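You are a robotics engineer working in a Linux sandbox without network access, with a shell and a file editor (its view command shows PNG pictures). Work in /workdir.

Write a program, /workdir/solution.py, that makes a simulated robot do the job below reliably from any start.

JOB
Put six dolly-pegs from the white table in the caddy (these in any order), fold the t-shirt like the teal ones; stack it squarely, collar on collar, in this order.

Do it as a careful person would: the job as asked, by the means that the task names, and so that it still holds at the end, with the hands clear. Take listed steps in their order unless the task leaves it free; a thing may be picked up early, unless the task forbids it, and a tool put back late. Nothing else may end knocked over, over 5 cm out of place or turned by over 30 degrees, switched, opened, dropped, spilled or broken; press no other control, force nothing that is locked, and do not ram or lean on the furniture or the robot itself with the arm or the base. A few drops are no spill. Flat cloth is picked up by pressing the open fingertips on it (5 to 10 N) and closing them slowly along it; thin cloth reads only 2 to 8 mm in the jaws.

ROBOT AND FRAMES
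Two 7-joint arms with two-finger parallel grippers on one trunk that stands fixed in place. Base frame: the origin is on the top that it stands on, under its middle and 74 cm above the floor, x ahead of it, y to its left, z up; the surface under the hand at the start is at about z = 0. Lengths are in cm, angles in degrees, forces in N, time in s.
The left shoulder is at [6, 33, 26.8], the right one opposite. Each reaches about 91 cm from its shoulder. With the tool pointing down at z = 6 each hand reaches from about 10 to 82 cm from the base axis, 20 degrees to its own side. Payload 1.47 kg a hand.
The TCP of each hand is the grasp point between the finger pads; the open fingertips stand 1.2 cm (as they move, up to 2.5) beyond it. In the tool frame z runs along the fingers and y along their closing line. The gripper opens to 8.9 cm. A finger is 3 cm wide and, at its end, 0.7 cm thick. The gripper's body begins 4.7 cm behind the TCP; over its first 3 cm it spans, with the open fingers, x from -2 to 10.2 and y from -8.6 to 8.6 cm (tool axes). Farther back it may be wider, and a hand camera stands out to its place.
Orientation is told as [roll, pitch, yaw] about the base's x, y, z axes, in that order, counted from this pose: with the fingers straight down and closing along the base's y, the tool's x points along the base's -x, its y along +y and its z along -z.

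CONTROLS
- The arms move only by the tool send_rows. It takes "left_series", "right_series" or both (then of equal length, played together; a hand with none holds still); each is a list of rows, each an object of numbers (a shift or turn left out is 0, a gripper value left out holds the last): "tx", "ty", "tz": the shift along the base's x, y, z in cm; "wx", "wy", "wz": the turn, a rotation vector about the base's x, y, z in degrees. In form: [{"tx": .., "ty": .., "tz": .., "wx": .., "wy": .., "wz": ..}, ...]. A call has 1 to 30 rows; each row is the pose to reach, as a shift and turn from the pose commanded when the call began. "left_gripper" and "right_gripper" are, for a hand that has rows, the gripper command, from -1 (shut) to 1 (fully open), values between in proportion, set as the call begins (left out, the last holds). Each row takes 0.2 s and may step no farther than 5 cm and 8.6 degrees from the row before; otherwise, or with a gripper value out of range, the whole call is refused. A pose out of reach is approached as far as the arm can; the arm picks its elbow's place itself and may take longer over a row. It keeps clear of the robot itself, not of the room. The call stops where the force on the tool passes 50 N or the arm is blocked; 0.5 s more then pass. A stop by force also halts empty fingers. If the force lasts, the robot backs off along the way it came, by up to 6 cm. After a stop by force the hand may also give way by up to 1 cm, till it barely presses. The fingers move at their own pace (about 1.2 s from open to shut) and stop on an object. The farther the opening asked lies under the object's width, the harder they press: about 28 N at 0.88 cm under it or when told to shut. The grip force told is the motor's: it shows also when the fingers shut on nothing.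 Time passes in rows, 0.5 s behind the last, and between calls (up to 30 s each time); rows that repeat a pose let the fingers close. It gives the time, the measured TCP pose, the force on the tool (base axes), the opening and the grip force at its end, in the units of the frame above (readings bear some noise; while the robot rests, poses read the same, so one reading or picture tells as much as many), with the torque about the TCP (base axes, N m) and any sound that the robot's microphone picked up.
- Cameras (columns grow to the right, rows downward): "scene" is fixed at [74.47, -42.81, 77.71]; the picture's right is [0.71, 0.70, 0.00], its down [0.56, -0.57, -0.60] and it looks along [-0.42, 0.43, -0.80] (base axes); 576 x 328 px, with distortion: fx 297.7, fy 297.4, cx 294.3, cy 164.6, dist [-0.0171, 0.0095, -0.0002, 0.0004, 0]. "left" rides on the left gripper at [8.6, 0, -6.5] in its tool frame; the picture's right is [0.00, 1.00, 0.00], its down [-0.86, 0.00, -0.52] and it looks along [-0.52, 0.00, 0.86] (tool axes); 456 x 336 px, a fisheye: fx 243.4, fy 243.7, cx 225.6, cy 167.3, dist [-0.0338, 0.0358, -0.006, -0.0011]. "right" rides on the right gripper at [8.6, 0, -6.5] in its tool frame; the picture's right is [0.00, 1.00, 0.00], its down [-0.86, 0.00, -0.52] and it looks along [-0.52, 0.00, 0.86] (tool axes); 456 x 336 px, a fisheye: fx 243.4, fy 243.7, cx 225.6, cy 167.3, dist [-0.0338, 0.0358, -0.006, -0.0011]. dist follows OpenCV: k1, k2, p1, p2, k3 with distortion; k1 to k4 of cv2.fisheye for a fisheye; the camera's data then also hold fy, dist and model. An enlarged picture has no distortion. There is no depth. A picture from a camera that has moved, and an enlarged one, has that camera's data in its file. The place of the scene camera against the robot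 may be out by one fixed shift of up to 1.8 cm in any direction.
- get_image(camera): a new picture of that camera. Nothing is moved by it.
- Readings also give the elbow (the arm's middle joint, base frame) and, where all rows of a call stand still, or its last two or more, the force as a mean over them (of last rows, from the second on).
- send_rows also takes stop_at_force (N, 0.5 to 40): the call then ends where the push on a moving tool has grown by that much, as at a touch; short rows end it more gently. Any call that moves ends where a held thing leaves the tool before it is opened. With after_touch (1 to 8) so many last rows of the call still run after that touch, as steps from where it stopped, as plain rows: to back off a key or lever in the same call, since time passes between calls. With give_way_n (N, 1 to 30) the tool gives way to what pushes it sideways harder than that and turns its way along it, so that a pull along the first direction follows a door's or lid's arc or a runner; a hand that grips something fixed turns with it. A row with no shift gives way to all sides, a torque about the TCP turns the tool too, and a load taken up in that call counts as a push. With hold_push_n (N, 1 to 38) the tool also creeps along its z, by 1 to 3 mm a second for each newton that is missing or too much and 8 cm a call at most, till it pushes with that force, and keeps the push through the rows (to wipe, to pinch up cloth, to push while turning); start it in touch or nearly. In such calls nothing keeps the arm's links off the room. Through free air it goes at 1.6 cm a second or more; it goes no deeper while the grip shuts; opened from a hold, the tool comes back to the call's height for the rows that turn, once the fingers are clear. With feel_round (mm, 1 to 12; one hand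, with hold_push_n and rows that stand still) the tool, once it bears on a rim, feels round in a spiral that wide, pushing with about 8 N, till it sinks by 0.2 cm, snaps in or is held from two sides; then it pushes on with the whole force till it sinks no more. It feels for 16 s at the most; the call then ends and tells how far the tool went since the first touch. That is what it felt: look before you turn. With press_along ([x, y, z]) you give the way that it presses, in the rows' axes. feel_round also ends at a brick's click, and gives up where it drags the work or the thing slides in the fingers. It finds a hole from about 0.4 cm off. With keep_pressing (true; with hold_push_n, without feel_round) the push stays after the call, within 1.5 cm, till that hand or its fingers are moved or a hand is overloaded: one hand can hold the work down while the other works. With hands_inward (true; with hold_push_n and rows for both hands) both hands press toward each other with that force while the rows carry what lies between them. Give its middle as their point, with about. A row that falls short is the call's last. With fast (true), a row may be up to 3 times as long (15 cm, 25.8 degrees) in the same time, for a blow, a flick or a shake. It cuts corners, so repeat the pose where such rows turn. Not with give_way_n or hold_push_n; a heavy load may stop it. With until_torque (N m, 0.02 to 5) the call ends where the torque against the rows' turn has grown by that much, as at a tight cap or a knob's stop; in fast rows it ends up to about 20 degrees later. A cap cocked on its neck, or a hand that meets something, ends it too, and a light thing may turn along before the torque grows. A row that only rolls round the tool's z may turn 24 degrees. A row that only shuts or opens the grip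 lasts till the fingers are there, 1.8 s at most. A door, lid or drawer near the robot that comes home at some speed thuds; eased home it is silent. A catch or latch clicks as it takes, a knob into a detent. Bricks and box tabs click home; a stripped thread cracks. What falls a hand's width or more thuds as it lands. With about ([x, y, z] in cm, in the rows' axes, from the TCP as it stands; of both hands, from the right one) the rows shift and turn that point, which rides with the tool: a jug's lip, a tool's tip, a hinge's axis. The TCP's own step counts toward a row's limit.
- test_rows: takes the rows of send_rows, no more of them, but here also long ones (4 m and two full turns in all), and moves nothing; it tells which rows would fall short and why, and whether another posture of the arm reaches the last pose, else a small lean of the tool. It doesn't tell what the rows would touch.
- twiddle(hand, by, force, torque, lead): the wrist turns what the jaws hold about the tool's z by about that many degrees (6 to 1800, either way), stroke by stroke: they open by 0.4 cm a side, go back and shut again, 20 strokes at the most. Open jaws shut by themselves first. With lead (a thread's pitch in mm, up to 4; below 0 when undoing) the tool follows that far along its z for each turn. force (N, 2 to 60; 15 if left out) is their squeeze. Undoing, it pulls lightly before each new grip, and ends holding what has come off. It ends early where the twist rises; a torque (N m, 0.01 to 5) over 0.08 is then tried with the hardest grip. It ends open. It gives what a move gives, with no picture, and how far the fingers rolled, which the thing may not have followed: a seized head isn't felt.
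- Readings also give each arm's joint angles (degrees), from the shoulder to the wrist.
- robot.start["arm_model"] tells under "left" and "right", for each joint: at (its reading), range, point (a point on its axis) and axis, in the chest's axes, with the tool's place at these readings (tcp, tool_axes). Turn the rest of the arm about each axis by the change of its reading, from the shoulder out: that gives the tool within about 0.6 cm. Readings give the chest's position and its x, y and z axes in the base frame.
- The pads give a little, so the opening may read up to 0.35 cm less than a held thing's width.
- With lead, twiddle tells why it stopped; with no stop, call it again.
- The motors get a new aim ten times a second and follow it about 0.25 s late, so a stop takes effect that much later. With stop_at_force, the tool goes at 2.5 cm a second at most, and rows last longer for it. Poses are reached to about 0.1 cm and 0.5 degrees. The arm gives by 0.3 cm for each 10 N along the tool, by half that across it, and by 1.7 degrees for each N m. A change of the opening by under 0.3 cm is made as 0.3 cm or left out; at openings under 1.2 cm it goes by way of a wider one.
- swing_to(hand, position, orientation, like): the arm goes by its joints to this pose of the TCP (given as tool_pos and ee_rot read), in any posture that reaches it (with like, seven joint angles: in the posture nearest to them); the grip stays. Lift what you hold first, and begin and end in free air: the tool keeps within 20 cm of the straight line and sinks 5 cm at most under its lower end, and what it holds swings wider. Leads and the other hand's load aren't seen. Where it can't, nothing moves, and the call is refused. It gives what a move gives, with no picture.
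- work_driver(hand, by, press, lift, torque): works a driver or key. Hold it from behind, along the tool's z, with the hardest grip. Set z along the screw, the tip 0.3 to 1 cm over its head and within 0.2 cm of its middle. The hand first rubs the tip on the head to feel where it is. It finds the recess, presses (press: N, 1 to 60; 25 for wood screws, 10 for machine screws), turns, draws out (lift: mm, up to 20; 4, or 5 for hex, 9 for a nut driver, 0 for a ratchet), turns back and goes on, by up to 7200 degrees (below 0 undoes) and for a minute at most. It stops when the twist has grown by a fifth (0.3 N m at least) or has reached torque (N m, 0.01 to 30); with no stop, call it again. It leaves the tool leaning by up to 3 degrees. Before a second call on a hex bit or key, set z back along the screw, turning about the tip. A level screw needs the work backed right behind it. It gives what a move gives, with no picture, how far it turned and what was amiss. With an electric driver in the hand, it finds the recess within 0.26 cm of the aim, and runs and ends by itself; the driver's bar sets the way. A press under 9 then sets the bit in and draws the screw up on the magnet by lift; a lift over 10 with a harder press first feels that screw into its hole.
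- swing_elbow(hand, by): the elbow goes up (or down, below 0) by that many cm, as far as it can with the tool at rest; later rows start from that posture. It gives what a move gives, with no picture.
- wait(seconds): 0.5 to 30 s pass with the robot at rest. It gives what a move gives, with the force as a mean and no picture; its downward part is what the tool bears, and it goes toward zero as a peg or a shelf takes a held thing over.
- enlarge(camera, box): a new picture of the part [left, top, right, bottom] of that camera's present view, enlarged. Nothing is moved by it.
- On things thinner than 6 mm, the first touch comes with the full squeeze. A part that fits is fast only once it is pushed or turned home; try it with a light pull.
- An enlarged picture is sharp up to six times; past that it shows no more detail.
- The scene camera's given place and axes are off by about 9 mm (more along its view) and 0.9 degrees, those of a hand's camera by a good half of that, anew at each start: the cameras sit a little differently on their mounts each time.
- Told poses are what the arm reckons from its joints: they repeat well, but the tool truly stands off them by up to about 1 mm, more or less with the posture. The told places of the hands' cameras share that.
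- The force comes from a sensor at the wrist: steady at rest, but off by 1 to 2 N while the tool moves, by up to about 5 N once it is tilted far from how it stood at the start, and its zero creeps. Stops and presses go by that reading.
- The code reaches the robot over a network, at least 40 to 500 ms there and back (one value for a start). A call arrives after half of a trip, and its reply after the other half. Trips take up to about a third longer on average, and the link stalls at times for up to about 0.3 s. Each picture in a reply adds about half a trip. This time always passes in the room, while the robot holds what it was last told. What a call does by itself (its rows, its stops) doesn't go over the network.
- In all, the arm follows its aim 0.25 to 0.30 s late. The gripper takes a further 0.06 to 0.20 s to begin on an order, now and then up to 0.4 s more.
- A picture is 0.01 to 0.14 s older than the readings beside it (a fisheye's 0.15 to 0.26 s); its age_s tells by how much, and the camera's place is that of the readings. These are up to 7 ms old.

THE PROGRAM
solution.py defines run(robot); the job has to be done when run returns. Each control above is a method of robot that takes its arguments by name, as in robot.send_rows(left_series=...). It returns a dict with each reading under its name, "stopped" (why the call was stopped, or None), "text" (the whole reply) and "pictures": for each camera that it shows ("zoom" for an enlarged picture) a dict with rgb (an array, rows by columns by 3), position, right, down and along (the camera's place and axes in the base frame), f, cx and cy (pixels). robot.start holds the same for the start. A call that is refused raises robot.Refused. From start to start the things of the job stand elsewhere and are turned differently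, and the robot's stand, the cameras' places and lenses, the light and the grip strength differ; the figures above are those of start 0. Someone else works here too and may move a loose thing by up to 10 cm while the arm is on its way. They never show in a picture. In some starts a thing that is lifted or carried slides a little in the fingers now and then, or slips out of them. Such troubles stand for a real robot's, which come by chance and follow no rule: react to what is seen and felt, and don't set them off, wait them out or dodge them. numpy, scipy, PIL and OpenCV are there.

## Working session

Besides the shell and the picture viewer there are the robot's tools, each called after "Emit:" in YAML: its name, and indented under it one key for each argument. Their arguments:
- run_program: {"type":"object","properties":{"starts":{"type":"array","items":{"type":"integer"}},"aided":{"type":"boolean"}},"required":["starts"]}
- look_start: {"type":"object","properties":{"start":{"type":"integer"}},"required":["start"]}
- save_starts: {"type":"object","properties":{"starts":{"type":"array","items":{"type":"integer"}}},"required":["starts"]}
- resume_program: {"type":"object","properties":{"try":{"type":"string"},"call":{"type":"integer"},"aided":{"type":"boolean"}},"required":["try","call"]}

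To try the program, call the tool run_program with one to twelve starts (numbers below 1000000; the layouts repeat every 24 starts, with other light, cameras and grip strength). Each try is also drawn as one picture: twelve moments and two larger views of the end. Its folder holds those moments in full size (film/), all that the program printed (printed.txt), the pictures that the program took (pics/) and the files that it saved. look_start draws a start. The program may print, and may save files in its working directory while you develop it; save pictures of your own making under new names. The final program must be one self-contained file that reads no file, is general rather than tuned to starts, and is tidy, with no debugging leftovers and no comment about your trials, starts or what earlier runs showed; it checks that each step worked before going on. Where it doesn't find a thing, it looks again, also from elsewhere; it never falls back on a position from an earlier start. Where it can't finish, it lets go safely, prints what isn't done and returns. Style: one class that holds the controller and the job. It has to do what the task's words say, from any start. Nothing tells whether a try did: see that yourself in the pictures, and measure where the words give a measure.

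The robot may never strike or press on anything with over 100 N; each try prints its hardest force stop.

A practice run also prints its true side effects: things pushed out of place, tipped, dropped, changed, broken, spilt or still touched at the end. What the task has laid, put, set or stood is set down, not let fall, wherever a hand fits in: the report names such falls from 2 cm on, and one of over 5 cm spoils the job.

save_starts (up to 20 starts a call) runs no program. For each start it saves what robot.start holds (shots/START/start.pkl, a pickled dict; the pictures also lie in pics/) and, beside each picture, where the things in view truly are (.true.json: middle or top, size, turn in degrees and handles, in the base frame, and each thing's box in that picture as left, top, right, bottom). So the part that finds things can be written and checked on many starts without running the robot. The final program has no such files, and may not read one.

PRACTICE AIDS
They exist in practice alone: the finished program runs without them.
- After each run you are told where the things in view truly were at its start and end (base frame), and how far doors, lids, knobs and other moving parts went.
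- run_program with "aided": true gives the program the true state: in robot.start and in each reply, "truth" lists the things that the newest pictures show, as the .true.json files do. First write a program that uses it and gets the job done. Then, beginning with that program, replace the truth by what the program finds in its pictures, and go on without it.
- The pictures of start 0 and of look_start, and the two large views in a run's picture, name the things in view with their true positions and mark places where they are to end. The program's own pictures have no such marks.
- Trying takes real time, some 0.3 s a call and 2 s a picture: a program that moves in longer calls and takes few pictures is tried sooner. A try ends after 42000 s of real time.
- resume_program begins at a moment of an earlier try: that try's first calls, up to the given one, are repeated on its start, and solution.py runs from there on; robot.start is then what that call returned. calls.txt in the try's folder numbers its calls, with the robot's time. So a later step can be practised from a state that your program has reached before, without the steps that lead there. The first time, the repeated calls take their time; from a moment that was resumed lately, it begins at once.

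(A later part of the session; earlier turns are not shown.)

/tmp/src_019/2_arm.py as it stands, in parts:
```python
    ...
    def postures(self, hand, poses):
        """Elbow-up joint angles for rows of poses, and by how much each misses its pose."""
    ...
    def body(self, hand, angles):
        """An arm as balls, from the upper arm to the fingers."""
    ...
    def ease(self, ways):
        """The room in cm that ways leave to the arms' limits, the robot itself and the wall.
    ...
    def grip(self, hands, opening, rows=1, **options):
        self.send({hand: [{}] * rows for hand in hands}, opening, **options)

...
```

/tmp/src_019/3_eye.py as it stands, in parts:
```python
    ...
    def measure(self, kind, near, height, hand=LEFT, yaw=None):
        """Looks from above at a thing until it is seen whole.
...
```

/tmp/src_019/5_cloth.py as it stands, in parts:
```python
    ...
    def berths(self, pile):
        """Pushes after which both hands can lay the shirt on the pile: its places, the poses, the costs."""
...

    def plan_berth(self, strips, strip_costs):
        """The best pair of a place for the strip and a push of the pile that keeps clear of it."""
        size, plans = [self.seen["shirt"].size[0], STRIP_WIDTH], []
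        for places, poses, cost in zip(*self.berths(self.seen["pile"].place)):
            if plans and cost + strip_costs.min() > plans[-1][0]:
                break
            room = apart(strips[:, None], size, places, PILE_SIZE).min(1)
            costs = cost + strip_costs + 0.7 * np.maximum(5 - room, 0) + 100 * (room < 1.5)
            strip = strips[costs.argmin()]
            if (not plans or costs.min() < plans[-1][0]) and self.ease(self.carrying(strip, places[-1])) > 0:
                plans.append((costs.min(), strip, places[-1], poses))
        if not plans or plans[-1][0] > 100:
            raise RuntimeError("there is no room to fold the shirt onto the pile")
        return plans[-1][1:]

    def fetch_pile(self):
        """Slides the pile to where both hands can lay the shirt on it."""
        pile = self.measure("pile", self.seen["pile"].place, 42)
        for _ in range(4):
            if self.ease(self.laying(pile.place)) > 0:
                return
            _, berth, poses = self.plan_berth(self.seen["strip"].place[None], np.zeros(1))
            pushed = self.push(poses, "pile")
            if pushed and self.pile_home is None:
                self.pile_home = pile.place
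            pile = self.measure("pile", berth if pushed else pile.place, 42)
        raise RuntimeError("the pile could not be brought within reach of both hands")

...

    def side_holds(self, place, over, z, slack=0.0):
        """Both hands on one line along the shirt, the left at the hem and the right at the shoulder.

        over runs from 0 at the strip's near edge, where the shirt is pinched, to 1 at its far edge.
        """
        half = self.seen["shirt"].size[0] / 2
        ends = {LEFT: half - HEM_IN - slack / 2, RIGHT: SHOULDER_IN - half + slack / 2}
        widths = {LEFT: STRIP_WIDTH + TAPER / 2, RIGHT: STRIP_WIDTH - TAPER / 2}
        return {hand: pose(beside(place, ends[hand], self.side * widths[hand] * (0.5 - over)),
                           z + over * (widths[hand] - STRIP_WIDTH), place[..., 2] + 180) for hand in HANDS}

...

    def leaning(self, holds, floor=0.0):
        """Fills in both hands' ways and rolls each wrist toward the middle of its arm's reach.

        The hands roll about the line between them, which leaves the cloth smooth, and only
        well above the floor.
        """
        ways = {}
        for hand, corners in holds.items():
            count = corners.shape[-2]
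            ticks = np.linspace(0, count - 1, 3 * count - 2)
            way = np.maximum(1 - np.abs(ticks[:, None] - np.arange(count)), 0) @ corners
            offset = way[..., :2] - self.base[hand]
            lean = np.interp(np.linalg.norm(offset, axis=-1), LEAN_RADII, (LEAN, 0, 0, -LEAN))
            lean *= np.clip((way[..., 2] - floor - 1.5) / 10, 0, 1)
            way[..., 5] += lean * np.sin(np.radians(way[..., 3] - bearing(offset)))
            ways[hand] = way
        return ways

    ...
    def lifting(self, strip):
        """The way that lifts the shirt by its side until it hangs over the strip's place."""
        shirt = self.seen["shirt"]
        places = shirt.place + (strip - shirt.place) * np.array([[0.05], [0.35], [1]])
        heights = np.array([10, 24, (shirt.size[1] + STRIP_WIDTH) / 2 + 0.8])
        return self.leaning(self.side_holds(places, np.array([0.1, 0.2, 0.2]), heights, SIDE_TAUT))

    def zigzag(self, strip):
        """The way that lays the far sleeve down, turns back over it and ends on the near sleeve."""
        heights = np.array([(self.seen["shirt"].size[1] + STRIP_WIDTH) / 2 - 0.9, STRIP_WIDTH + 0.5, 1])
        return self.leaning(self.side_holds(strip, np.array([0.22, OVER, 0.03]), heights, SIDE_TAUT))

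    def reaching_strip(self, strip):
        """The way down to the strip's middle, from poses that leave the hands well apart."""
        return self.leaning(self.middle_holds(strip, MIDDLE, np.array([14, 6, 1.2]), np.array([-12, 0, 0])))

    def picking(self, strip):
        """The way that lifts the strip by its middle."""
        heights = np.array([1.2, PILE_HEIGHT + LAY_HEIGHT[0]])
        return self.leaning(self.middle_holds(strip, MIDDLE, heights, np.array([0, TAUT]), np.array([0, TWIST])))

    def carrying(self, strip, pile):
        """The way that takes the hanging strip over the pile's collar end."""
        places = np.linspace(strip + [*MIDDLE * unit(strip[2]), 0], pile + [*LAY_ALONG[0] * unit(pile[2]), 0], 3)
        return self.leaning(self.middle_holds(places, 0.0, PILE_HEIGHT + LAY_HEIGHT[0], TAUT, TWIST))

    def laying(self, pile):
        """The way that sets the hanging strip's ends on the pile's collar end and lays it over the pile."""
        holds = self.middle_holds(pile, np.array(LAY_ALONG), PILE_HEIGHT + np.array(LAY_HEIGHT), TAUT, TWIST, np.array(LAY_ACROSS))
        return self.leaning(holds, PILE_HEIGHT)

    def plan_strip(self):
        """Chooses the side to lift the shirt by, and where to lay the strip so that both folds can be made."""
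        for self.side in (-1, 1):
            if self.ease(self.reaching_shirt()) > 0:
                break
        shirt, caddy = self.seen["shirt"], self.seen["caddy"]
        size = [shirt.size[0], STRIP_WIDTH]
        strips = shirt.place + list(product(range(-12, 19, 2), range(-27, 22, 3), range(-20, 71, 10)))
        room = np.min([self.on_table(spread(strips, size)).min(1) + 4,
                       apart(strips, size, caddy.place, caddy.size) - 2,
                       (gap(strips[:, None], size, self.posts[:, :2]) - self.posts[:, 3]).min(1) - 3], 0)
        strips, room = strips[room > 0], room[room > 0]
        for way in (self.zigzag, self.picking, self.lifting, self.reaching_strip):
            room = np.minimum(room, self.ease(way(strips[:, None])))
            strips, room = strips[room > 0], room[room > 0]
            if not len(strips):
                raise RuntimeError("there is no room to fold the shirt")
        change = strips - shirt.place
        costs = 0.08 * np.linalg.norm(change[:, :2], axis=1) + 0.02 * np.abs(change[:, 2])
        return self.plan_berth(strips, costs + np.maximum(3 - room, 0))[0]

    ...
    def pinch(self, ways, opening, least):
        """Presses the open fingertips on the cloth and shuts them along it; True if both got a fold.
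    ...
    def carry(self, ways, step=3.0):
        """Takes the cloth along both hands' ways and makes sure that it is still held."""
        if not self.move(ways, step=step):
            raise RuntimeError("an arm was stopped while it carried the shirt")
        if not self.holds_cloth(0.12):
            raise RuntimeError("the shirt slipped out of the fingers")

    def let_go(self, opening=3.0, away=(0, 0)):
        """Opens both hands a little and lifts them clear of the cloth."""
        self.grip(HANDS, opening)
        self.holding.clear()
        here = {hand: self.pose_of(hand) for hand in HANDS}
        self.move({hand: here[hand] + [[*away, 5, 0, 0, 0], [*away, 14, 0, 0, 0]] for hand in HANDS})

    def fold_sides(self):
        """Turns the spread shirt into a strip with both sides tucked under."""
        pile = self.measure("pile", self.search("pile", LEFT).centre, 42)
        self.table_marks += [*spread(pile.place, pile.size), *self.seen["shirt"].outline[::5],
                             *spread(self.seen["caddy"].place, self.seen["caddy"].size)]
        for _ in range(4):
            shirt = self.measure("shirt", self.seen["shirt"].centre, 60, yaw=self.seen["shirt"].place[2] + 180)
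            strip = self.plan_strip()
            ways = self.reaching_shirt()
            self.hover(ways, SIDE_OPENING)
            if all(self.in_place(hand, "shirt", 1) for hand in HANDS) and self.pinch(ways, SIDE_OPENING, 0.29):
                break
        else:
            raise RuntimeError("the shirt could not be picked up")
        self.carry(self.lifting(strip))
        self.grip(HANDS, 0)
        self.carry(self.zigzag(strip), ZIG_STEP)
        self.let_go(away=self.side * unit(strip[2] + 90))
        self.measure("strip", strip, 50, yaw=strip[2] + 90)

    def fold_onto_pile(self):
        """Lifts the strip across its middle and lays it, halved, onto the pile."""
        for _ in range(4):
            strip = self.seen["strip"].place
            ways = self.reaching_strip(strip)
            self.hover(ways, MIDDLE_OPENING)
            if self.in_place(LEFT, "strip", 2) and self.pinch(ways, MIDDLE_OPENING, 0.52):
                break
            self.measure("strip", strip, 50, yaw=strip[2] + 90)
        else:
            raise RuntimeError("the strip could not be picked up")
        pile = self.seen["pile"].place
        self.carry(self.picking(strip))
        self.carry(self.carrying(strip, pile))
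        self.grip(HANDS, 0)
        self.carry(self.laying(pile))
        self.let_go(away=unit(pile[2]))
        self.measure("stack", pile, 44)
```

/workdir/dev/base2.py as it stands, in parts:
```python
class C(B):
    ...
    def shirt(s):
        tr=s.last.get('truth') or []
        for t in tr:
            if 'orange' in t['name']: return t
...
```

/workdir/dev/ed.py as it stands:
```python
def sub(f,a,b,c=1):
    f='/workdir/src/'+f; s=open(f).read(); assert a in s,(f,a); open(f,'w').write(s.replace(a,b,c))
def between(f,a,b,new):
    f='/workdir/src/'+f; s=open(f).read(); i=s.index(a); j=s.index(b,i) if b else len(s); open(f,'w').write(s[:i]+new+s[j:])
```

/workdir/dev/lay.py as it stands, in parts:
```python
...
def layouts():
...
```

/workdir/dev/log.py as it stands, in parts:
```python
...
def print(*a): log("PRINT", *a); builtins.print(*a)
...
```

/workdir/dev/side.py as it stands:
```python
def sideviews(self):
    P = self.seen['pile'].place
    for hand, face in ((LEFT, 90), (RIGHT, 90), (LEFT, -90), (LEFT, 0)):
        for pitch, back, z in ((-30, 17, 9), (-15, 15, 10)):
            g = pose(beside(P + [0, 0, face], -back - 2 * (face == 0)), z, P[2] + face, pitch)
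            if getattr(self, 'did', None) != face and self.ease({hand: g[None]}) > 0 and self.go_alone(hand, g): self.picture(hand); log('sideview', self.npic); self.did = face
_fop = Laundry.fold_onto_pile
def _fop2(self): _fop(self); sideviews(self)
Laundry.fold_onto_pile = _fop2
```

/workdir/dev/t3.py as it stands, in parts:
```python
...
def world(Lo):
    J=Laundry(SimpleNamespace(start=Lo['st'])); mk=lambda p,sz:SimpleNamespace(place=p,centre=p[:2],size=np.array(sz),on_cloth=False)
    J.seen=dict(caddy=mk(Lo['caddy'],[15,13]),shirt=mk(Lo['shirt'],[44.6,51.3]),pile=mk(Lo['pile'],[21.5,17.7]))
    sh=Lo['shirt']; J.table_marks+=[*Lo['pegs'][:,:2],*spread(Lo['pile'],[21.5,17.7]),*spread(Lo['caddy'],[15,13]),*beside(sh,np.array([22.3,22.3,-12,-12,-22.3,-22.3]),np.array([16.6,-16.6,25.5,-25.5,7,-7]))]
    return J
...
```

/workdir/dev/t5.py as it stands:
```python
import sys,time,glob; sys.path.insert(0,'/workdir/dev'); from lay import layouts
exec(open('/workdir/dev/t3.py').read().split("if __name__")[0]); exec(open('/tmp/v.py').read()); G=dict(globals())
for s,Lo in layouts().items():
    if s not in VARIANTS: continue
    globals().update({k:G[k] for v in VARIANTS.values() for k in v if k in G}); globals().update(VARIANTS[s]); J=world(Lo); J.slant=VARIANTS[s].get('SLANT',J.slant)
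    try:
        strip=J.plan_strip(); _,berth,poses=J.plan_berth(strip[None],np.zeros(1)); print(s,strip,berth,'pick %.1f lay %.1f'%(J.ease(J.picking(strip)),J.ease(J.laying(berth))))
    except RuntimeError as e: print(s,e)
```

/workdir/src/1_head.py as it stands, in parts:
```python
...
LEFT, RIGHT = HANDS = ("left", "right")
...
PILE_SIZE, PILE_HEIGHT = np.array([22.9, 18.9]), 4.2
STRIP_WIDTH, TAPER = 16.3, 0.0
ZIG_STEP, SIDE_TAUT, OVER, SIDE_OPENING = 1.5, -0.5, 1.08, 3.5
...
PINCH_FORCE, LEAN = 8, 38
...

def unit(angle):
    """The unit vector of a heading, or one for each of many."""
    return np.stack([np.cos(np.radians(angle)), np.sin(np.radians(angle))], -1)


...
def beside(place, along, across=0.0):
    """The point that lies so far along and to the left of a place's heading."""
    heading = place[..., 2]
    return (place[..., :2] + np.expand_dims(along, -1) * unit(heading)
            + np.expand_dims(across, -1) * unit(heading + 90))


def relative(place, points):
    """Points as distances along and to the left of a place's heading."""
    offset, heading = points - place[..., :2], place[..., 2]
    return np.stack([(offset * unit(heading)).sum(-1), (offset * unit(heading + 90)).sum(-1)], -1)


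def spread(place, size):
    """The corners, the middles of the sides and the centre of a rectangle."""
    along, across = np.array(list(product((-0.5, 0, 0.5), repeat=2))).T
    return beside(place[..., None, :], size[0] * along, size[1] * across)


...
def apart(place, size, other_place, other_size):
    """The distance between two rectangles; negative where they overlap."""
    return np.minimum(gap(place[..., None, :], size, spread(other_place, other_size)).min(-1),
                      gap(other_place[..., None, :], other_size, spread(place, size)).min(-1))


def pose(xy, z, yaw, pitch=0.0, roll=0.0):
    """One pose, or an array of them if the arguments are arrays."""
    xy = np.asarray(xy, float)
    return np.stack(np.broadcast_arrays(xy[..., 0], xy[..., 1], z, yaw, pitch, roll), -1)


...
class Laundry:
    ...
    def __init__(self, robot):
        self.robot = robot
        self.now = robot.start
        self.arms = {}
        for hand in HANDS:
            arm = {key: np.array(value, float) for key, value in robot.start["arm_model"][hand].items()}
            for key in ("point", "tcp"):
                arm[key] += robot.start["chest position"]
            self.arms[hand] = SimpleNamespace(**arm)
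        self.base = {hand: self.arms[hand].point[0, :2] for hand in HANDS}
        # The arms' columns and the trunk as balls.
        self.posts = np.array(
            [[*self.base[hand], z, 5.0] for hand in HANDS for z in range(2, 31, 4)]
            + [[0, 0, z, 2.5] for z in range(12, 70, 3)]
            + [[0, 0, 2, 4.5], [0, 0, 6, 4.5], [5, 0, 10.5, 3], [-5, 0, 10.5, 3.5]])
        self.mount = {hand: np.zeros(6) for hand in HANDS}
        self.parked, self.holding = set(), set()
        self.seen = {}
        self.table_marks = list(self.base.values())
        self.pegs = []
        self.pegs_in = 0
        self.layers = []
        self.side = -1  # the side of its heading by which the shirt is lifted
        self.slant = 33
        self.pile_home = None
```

```bash
cd /workdir && cat > /tmp/q.py <<'E'
exec(open('/workdir/dev/t3.py').read().split("if __name__")[0])
L=layouts()
for s in (17,21):
  Lo=L[s]; print(s,{k:np.round(v) for k,v in Lo.items() if k in('shirt','pile','caddy')})
  for sl,li,ri in ((33,2,3.3),(25,1.6,2.8),(20,1.3,2.3),(12,1.0,1.4)):
    LEFT_IN,RIGHT_IN=li,ri
    J=world(Lo); J.slant=sl
    try:
        strip=J.plan_strip(); _,berth,poses=J.plan_berth(strip[None],np.zeros(1)); print(' ',sl,J.side,strip,berth,'pick %.1f lay %.1f carry %.1f reach %.1f'%(J.ease(J.picking(strip)),J.ease(J.laying(berth)),J.ease(J.carrying(strip,berth)),J.ease(J.reaching_strip(strip))))
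    except RuntimeError as e: print(' ',sl,J.side,e, len(J.berths(J.seen['pile'].place)[0]))
E
OPENBLAS_NUM_THREADS=1 python3 /tmp/q.py; ls shots | head -30 | tr '\n' ' '
```

```text
17 {'shirt': array([30., -6., -1.]), 'pile': array([ 38.,  34., -27.]), 'caddy': array([  9., -57.,  55.])}
  33 1 there is no room to fold the shirt onto the pile 441
  25 1 [ 32. -12.   9.] [ 36.  29. -20.] pick 0.8 lay 0.2 carry 0.3 reach 0.8
  20 1 [ 30. -12.   9.] [ 36.  29. -20.] pick 0.6 lay 0.0 carry 0.2 reach 0.6
  12 1 there is no room to fold the shirt onto the pile 0
21 {'shirt': array([31., -6., -0.]), 'pile': array([ 32.,  38., -13.]), 'caddy': array([ 33., -38., 101.])}
  33 1 [ 31. -12.  10.] [34. 26. -3.] pick 1.7 lay 0.9 carry 0.3 reach 1.7
  25 1 [ 33. -12.  -0.] [34. 23. -1.] pick 0.8 lay 0.2 carry 0.0 reach 0.8
  20 1 [33. -9. 10.] [33. 26. -3.] pick 0.6 lay 0.0 carry 0.1 reach 0.6
  12 1 there is no room to fold the shirt onto the pile 0
0 1 10 11 12 13 14 15 16 17 18 19 2 20 21 22 23 3 4 5 6 7 8 9 
```

Emit:
look_start:
  start: 17

```text
clock: 0.0
left_tool_pos: [49.72, -0.87, 31.69]
left_ee_rot: [0.0, 0.0, -0.1]
left_ft_force: [0.0, 0.0, 0.0]
left_torque: [0.0, 0.0, 0.0]
left_gripper_width: 8.89
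left_gripper_force: 0.1
left_joint angles: [21.7, 15.7, 19.4, 83.4, -5.2, 81.7, -138.9]
left_elbow: [17.21, 26.7, 53.7]
right_tool_pos: [6.83, -73.05, 34.23]
right_ee_rot: [0.0, 0.0, 0.0]
right_ft_force: [0.0, 0.0, 0.0]
right_torque: [0.0, 0.0, 0.0]
right_gripper_width: 8.89
right_gripper_force: 0.1
right_joint angles: [-85.3, -15.2, -3.0, 113.9, -0.8, 81.2, 91.9]
right_elbow: [5.52, -30.4, 56.5]
chest position: [-0.02, -0.01, 26.8]
chest axes: [[1.0, -0.0002, 0.0], [0.0002, 1.0, 0.0], [0.0, 0.0, 1.0]]
pictures: runs/020_start17/pics/000_scene.png, runs/020_start17/pics/000_right.png, runs/020_start17/pics/000_left.png
```

View /workdir/runs/020_start17/pics/000_scene.png

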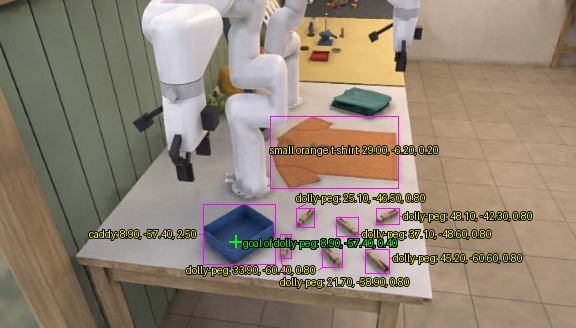

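```bash
cd /workdir && cat > /tmp/q.py <<'E'
exec(open('/workdir/dev/t3.py').read().split("if __name__")[0])
np.set_printoptions(precision=1)
L=layouts()
def why(J,ways):
    out={}
    B=[]
    for hand,poses in ways.items():
        a,miss=J.postures(hand,poses.reshape(-1,6)); b,r=J.body(hand,a); lo,hi=J.arms[hand].range.T; B.append(b)
        lim=(np.minimum(a-lo,hi-a)-3)/3
        out[hand]=dict(miss=miss.max().round(1),lim=(lim.min().round(1),int(lim.min(0).argmin())+1),elb=((a[:,3]-38)/4).min().round(1),wall=(b[:,1,0]+8).min().round(1),post=(np.linalg.norm(b[:,5:,None]-J.posts[:,:3],axis=3)-r[5:,None]-J.posts[:,3]).min().round(1),q7=a[[0,-1],6].round())
    d=np.linalg.norm(B[0][:,:,None]-B[1][:,None],axis=3)-r-r[:,None]+1
    return re.sub(r'np.float64|array|[()\']','',str(out)),d.min().round(1),np.unravel_index(d.argmin(),d.shape)
import re
J=world(L[17]); J.side=1
pl,po,co=J.berths(J.seen['pile'].place); print(pl[:8,-1],co[:8])
for strip in ([30,-12,9.],[32,-12,0.],[34,-12,20.]):
  for b in (pl[0,-1],pl[5,-1]):
    print(strip,b,why(J,J.carrying(np.array(strip),b)))
E
OPENBLAS_NUM_THREADS=1 python3 /tmp/q.py
```

```text
[[ 34.9  25.9 -19.8]
 [ 34.6  26.  -16.2]
 [ 35.2  25.8 -16.2]
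 [ 35.5  25.7 -19.8]
 [ 35.8  25.7 -16.2]
 [ 35.8  25.6 -23.4]
 [ 33.7  23.2 -22.2]
 [ 34.   23.1 -27. ]] [4.  4.  4.1 4.1 4.2 4.2 4.3 4.3]
[30, -12, 9.0] [ 34.9  25.9 -19.8] ('{left: {miss: 0.0, lim: 4.9, 7, elb: 18.1, wall: 1.2, post: 13.2, q7: [157.,  75.]}, right: {miss: 0.0, lim: 10.5, 4, elb: 19.8, wall: -1.1, post: 6.8, q7: [-94.,   8.]}}', np.float64(1.2), (np.int64(2), np.int64(13), np.int64(14)))
[30, -12, 9.0] [ 35.8  25.6 -23.4] ('{left: {miss: 0.0, lim: 4.9, 7, elb: 18.1, wall: 1.3, post: 14.7, q7: [157.,  72.]}, right: {miss: 0.0, lim: 10.4, 4, elb: 19.4, wall: -1.2, post: 7.3, q7: [-94.,  13.]}}', np.float64(1.2), (np.int64(2), np.int64(13), np.int64(14)))
[32, -12, 0.0] [ 34.9  25.9 -19.8] ('{left: {miss: 0.0, lim: 8.9, 7, elb: 17.2, wall: 1.2, post: 13.2, q7: [145.,  75.]}, right: {miss: 0.0, lim: 9.8, 4, elb: 19.8, wall: -2.5, post: 6.8, q7: [-89.,   8.]}}', np.float64(1.2), (np.int64(2), np.int64(13), np.int64(14)))
[32, -12, 0.0] [ 35.8  25.6 -23.4] ('{left: {miss: 0.0, lim: 8.9, 7, elb: 17.2, wall: 1.3, post: 14.7, q7: [145.,  72.]}, right: {miss: 0.0, lim: 9.8, 4, elb: 19.4, wall: -2.5, post: 7.3, q7: [-89.,  13.]}}', np.float64(1.2), (np.int64(2), np.int64(13), np.int64(14)))
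[34, -12, 20.0] [ 34.9  25.9 -19.8] ('{left: {miss: 0.0, lim: 2.2, 7, elb: 17.2, wall: 1.2, post: 13.2, q7: [165.,  75.]}, right: {miss: 0.0, lim: 12.2, 4, elb: 19.8, wall: 2.3, post: 6.8, q7: [-105.,    8.]}}', np.float64(1.1), (np.int64(2), np.int64(13), np.int64(14)))
[34, -12, 20.0] [ 35.8  25.6 -23.4] ('{left: {miss: 0.0, lim: 2.2, 7, elb: 17.2, wall: 1.3, post: 14.7, q7: [165.,  72.]}, right: {miss: 0.0, lim: 12.3, 4, elb: 19.4, wall: 2.3, post: 7.3, q7: [-105.,   13.]}}', np.float64(1.1), (np.int64(2), np.int64(13), np.int64(14)))
```

```bash
cd /workdir && PYTHONPATH=dev python3 - <<'E'
from ed import *
between('1_head.py','STRIP_WIDTH, TAPER','\n\ndef unit','''NEAT = 2.5  # how far the folded shirt's size and edges may be from the pile's

PINCH_FORCE = 8
# A wrist this far from its arm's base is rolled by so much, outward when near and inward when far.
LEAN_RADII, LEANS = (20, 42, 50, 72), (38, 0, 0, -38)

# Folding the sides under.
STRIP_WIDTH = 16.3  # between the two folds, whose rounding adds to it
SHOULDER_IN, HEM_IN = 4.5, 2.0  # the holds, from the shirt's ends
SIDE_OPENING, SIDE_FOLD = 3.5, 0.29  # the jaws before the pinch, and at least on two layers
SIDE_STRETCH = 0.5

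# Halving the strip.
MIDDLE = 1.0  # the fold from the strip's centre, so that the collar half covers the hem
LEFT_IN, RIGHT_IN = 2.0, 3.3  # the holds, from the strip's edges
SLANT = 33  # of the right hand, for its reach and for room between the hands
MIDDLE_OPENING, MIDDLE_FOLD = 5.0, 0.52  # the jaws before the pinch, and at least on four layers
MIDDLE_SLACK = 0.6  # keeps the hanging ends from flaring
# The way of the hands along, across and above the pile's top.
LAY_ALONG, LAY_ACROSS, LAY_HEIGHT = np.array([[-12.5, 0.4, 22.8], [-11.5, 0.4, 19.8], [9.0, 0.0, 1.8]]).T
''')
sub('1_head.py','        self.slant = 33\n','')
sub('1_head.py','''def relative(place''','''def advanced(place, along):
    """The place that lies so far along a place's heading."""
    return np.concatenate([beside(place, along), place[..., 2:]], -1)


def relative(place''')
between('5_cloth.py','    def plan_berth','    def fetch_pile','''    def plan_berth(self, strips, strip_costs):
        """The best pair of a place for the strip and a push of the pile that keeps clear of it."""
        size, plan, least = [self.seen["shirt"].size[0], STRIP_WIDTH], None, 100
        for places, poses, cost in zip(*self.berths(self.seen["pile"].place)):
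            if cost + strip_costs.min() > least:
                break
            room = apart(strips[:, None], size, places, PILE_SIZE).min(1)
            costs = cost + strip_costs + 0.7 * np.maximum(5 - room, 0) + 100 * (room < 1.5)
            best = np.argsort(costs)[:20]
            best = best[costs[best] < least]
            if len(best):
                best = best[self.ease(self.carrying(strips[best], places[-1])) > 0]
            if len(best):
                plan, least = (strips[best[0]], places[-1], poses), costs[best[0]]
        if plan is None:
            raise RuntimeError("there is no room to fold the shirt onto the pile")
        return plan

''')
between('5_cloth.py','    def side_holds','    def leaning','''    def side_holds(self, place, over, z, stretch=0.0):
        """Both hands on one line along the shirt, the left at the hem and the right at the shoulder.

        over runs from 0 at the strip's near edge, where the shirt is pinched, to 1 at its far edge.
        """
        half = (self.seen["shirt"].size[0] + stretch) / 2
        across = self.side * STRIP_WIDTH * (0.5 - over)
        return {hand: pose(beside(place, along, across), z, place[..., 2] + 180)
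                for hand, along in ((LEFT, half - HEM_IN), (RIGHT, SHOULDER_IN - half))}

    def middle_holds(self, place, along, z, slack=0.0, across=0.0):
        """Both hands on one line across the strip, one at either edge."""
        half = ((self.seen["strip"].waist if "strip" in self.seen else STRIP_WIDTH) - slack) / 2
        yaw, corner = place[..., 2] - 90, 1.2 * np.sin(np.radians(SLANT))
        return {LEFT: pose(beside(place, along, across + half - LEFT_IN), z, yaw),
                RIGHT: pose(beside(place, along, across - half + RIGHT_IN), z + corner, yaw, SLANT)}

''')
sub('5_cloth.py','LEAN_RADII, (LEAN, 0, 0, -LEAN))','LEAN_RADII, LEANS)')
sub('5_cloth.py','heights, SIDE_TAUT))','heights, SIDE_STRETCH))',2)
sub('5_cloth.py','[0.22, OVER, 0.03]','[0.22, 1.08, 0.03]')
between('5_cloth.py','    def picking','    def plan_strip','''    def picking(self, strip):
        """The way that lifts the strip by its middle."""
        heights = np.array([1.2, PILE_HEIGHT + LAY_HEIGHT[0]])
        return self.leaning(self.middle_holds(strip, MIDDLE, heights, np.array([0, MIDDLE_SLACK])))

    def carrying(self, strip, pile):
        """The way that takes the hanging strip over the pile's collar end."""
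        places = np.linspace(advanced(strip, MIDDLE), advanced(pile, LAY_ALONG[0]), 3, axis=-2)
        return self.leaning(self.middle_holds(places, 0.0, PILE_HEIGHT + LAY_HEIGHT[0], MIDDLE_SLACK))

    def laying(self, pile):
        """The way that sets the hanging strip's ends on the pile's collar end and lays it over the pile."""
        holds = self.middle_holds(pile, LAY_ALONG, PILE_HEIGHT + LAY_HEIGHT, MIDDLE_SLACK, LAY_ACROSS)
        return self.leaning(holds, PILE_HEIGHT)

''')
sub('5_cloth.py','self.pinch(ways, SIDE_OPENING, 0.29)','self.pinch(ways, SIDE_OPENING, SIDE_FOLD)')
sub('5_cloth.py','self.pinch(ways, MIDDLE_OPENING, 0.52)','self.pinch(ways, MIDDLE_OPENING, MIDDLE_FOLD)')
sub('5_cloth.py','''        self.grip(HANDS, 0)
        self.carry(self.zigzag(strip), ZIG_STEP)''','''        self.grip(HANDS, 0, rows=2)
        self.carry(self.zigzag(strip), step=1.5)''')
sub('5_cloth.py','''        self.let_go(away=self.side * unit(strip[2] + 90))
        self.measure("strip", strip, 50, yaw=strip[2] + 90)
''','''        self.let_go(away=self.side * unit(strip[2] + 90))
        size = self.measure("strip", strip, 50, yaw=strip[2] + 90).size
        if np.abs(size - [shirt.size[0], PILE_SIZE[1]]).max() > 2 * NEAT:
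            raise RuntimeError("the shirt's sides did not fold under")
''')
sub('5_cloth.py','''        self.grip(HANDS, 0)
        self.carry(self.laying(pile))
        self.let_go(away=unit(pile[2]))
        self.measure("stack", pile, 44)
''','''        self.grip(HANDS, 0)
        self.carry(self.laying(pile))
        self.let_go(away=unit(pile[2]))
        stack = self.measure("stack", pile, 44)
        corners = relative(pile, spread(stack.place, stack.size))
        edges = np.array([-corners.min(0), corners.max(0)]) - PILE_SIZE / 2
        if max(np.abs(edges).max(), np.abs(stack.size - PILE_SIZE).max()) > NEAT:
            raise RuntimeError("the shirt does not lie squarely on the pile")
''')
E
sed -i 's/J.slant=VARIANTS\[s\].get(.SLANT.,J.slant)/pass/' dev/t5.py; sed -i "/self.slant = v/d" dev/var.py
time OPENBLAS_NUM_THREADS=1 python3 dev/t4.py | sed -E 's/shirt.*strip/strip/'
```

```text
0 strip [41 21 -0] pile [44 63 -5] berth [39 46 -12] gap 4.0 grip 4.9 lift 2.1 zig 2.6 pick 1.7 lay 1.1 carry 1.8 push 10.2 back 0.0
1 strip [43 16 -3] pile [37 59 25] berth [40 41 3] gap 4.9 grip 4.6 lift 2.2 zig 2.4 pick 1.7 lay 1.1 carry 1.7 push 11.7 back 0.0
2 strip [41 21 -0] pile [43 63 7] berth [39 46 -7] gap 4.9 grip 4.9 lift 2.1 zig 2.6 pick 1.7 lay 1.1 carry 2.5 push 13.3 back 0.0
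3 strip [42 15 -0] pile [47 64 33] berth [46 38 1] gap 4.2 grip 4.6 lift 3.3 zig 3.3 pick 1.7 lay 1.1 carry 1.7 push 14.2 back 0.0
4 strip [44 16 1] pile [53 60 -15] berth [46 44 -15] gap 5.9 grip 4.7 lift 1.9 zig 3.4 pick 1.7 lay 1.1 carry 1.6 push 9.2 back 0.0
5 strip [35 9 -0] pile [49 63 33] berth [51 34 -3] gap 6.1 grip 4.9 lift 3.1 zig 4.1 pick 1.5 lay 1.1 carry 1.5 push 14.9 back 0.0
6 strip [39 21 -1] pile [38 62 -12] berth [35 48 -12] gap 6.4 grip 4.9 lift 2.2 zig 2.1 pick 1.7 lay 1.1 carry 1.4 push 6.4 back 3.5
7 strip [44 23 9] pile [33 67 18] berth [34 46 1] gap 4.6 grip 4.2 lift 4.1 zig 4.6 pick 1.7 lay 1.1 carry 1.4 push 10.3 back 0.0
8 strip [43 21 2] pile [37 64 18] berth [36 46 -4] gap 5.9 grip 5.3 lift 2.7 zig 3.3 pick 1.7 lay 1.1 carry 2.2 push 12.3 back 0.0
9 strip [36 10 -3] pile [53 63 29] berth [53 33 -7] gap 4.9 grip 5.4 lift 3.8 zig 2.3 pick 1.5 lay 1.1 carry 1.5 push 12.4 back 0.0
10 strip [41 22 1] pile [35 65 10] berth [36 47 -4] gap 5.5 grip 5.2 lift 2.1 zig 2.6 pick 1.7 lay 1.1 carry 2.4 push 11.3 back 0.0
11 strip [44 19 -0] pile [42 64 -9] berth [38 46 -9] gap 7.4 grip 4.7 lift 2.2 zig 2.5 pick 1.7 lay 1.1 carry 2.1 push 8.2 back 0.0
12 strip [36 13 -0] pile [57 56 2] berth [54 38 -20] gap 4.3 grip 4.7 lift 3.8 zig 3.0 pick 1.7 lay 1.0 carry 1.2 push 10.8 back 0.0
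13 strip [41 13 2] pile [55 63 -7] berth [50 40 -17] gap 4.9 grip 6.0 lift 4.8 zig 3.5 pick 1.6 lay 1.1 carry 1.5 push 7.2 back 0.0
14 strip [35 16 3] pile [31 63 0] berth [31 48 0] gap 13.2 grip 6.8 lift 6.8 zig 3.4 pick 1.7 lay 1.1 carry 0.5 push 7.3 back 2.1
15 strip [44 19 -0] pile [47 58 -20] berth [41 44 -14] gap 4.2 grip 4.7 lift 2.1 zig 2.5 pick 1.7 lay 1.1 carry 1.7 push 7.5 back 0.0
16 strip [38 13 1] pile [47 62 27] berth [47 38 -2] gap 5.9 grip 7.1 lift 5.0 zig 3.2 pick 1.7 lay 1.1 carry 1.7 push 16.1 back 0.0
17 strip [32 -12 9] pile [38 34 -27] berth [36 26 -16] gap 14.0 grip -0.0 lift 1.6 zig 2.3 pick 1.7 lay 1.1 carry 0.0 push 5.1 back 0.0
18 strip [40 11 -1] pile [52 51 5] berth [50 36 -7] gap 5.2 grip 8.7 lift 5.0 zig 2.8 pick 1.4 lay 1.1 carry 1.4 push 16.5 back 0.0
19 strip [39 20 0] pile [27 65 26] berth [30 47 4] gap 7.7 grip 3.1 lift 1.5 zig 2.6 pick 1.7 lay 1.1 carry 1.0 push 8.7 back 0.0
20 strip [42 16 -0] pile [49 60 2] berth [47 42 -12] gap 5.3 grip 4.7 lift 3.5 zig 3.2 pick 1.7 lay 1.1 carry 1.9 push 13.6 back 0.0
21 strip [31 -12 10] pile [32 38 -13] berth [34 26 -3] gap 15.9 grip 1.0 lift 2.5 zig 1.8 pick 1.7 lay 0.9 carry 0.3 push 1.3 back 0.0
22 strip [40 18 2] pile [47 64 -11] berth [43 43 -11] gap 5.0 grip 6.1 lift 3.1 zig 3.3 pick 1.7 lay 1.1 carry 2.2 push 8.5 back 0.0
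23 strip [36 17 4] pile [40 62 -3] berth [38 47 -9] gap 8.8 grip 7.8 lift 5.9 zig 3.1 pick 1.7 lay 1.1 carry 2.0 push 9.4 back 0.0
real	1m5.316s
user	2m1.849s
sys	0m5.979s
```

```bash
cd /workdir && PYTHONPATH=dev python3 - <<'E'
from ed import *
between('5_cloth.py','            best = np.argsort(costs)[:20]','        if plan is None','''            best = np.argsort(costs)[:20]
            if costs[best[0]] < least:
                room = self.ease(self.carrying(strips[best], places[-1]))
                costs = costs[best] + 2 * np.maximum(1 - room, 0) + 100 * (room < -0.9)
                if costs.min() < least:
                    plan, least = (strips[best[costs.argmin()]], places[-1], poses), costs.min()
''')
E
time OPENBLAS_NUM_THREADS=1 python3 dev/t3.py 14 17 21 6; bash dev/mk2.sh dev/log.py dev/side.py && echo built
```

```text
6 shirt [39. 24. -1.] strip [39. 21. -1.] pile [ 38.  62. -12.] berth [ 35.  48. -12.] gap 6.4 ease grip 4.9 lift 2.2 zig 2.1 pick 1.7 lay 1.1 carry 1.4 push 6.4 back 3.5 t 4.2 1.7
14 shirt [35. 16.  3.] strip [35. 16. 23.] pile [31. 63.  0.] berth [31. 48.  0.] gap 8.9 ease grip 6.8 lift 7.3 zig 4.5 pick 1.7 lay 1.1 carry 1.1 push 7.3 back 2.1 t 2.6 1.6
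17 shirt [30. -6. -1.] strip [32. -6. 19.] pile [ 38.  34. -27.] berth [ 35.  26. -16.] gap 6.1 ease grip -0.0 lift 1.6 zig 0.3 pick 1.4 lay 1.1 carry 1.0 push 5.2 back 0.0 t 4.5 2.5
21 shirt [31. -6. -0.] strip [33. -9. 10.] pile [ 32.  38. -13.] berth [34. 23. -7.] gap 9.7 ease grip 1.0 lift 2.9 zig 2.5 pick 1.6 lay 1.1 carry 1.2 push 2.0 back 0.0 t 4.6 2.2
built
real	0m24.643s
user	0m22.113s
sys	0m1.542s
```

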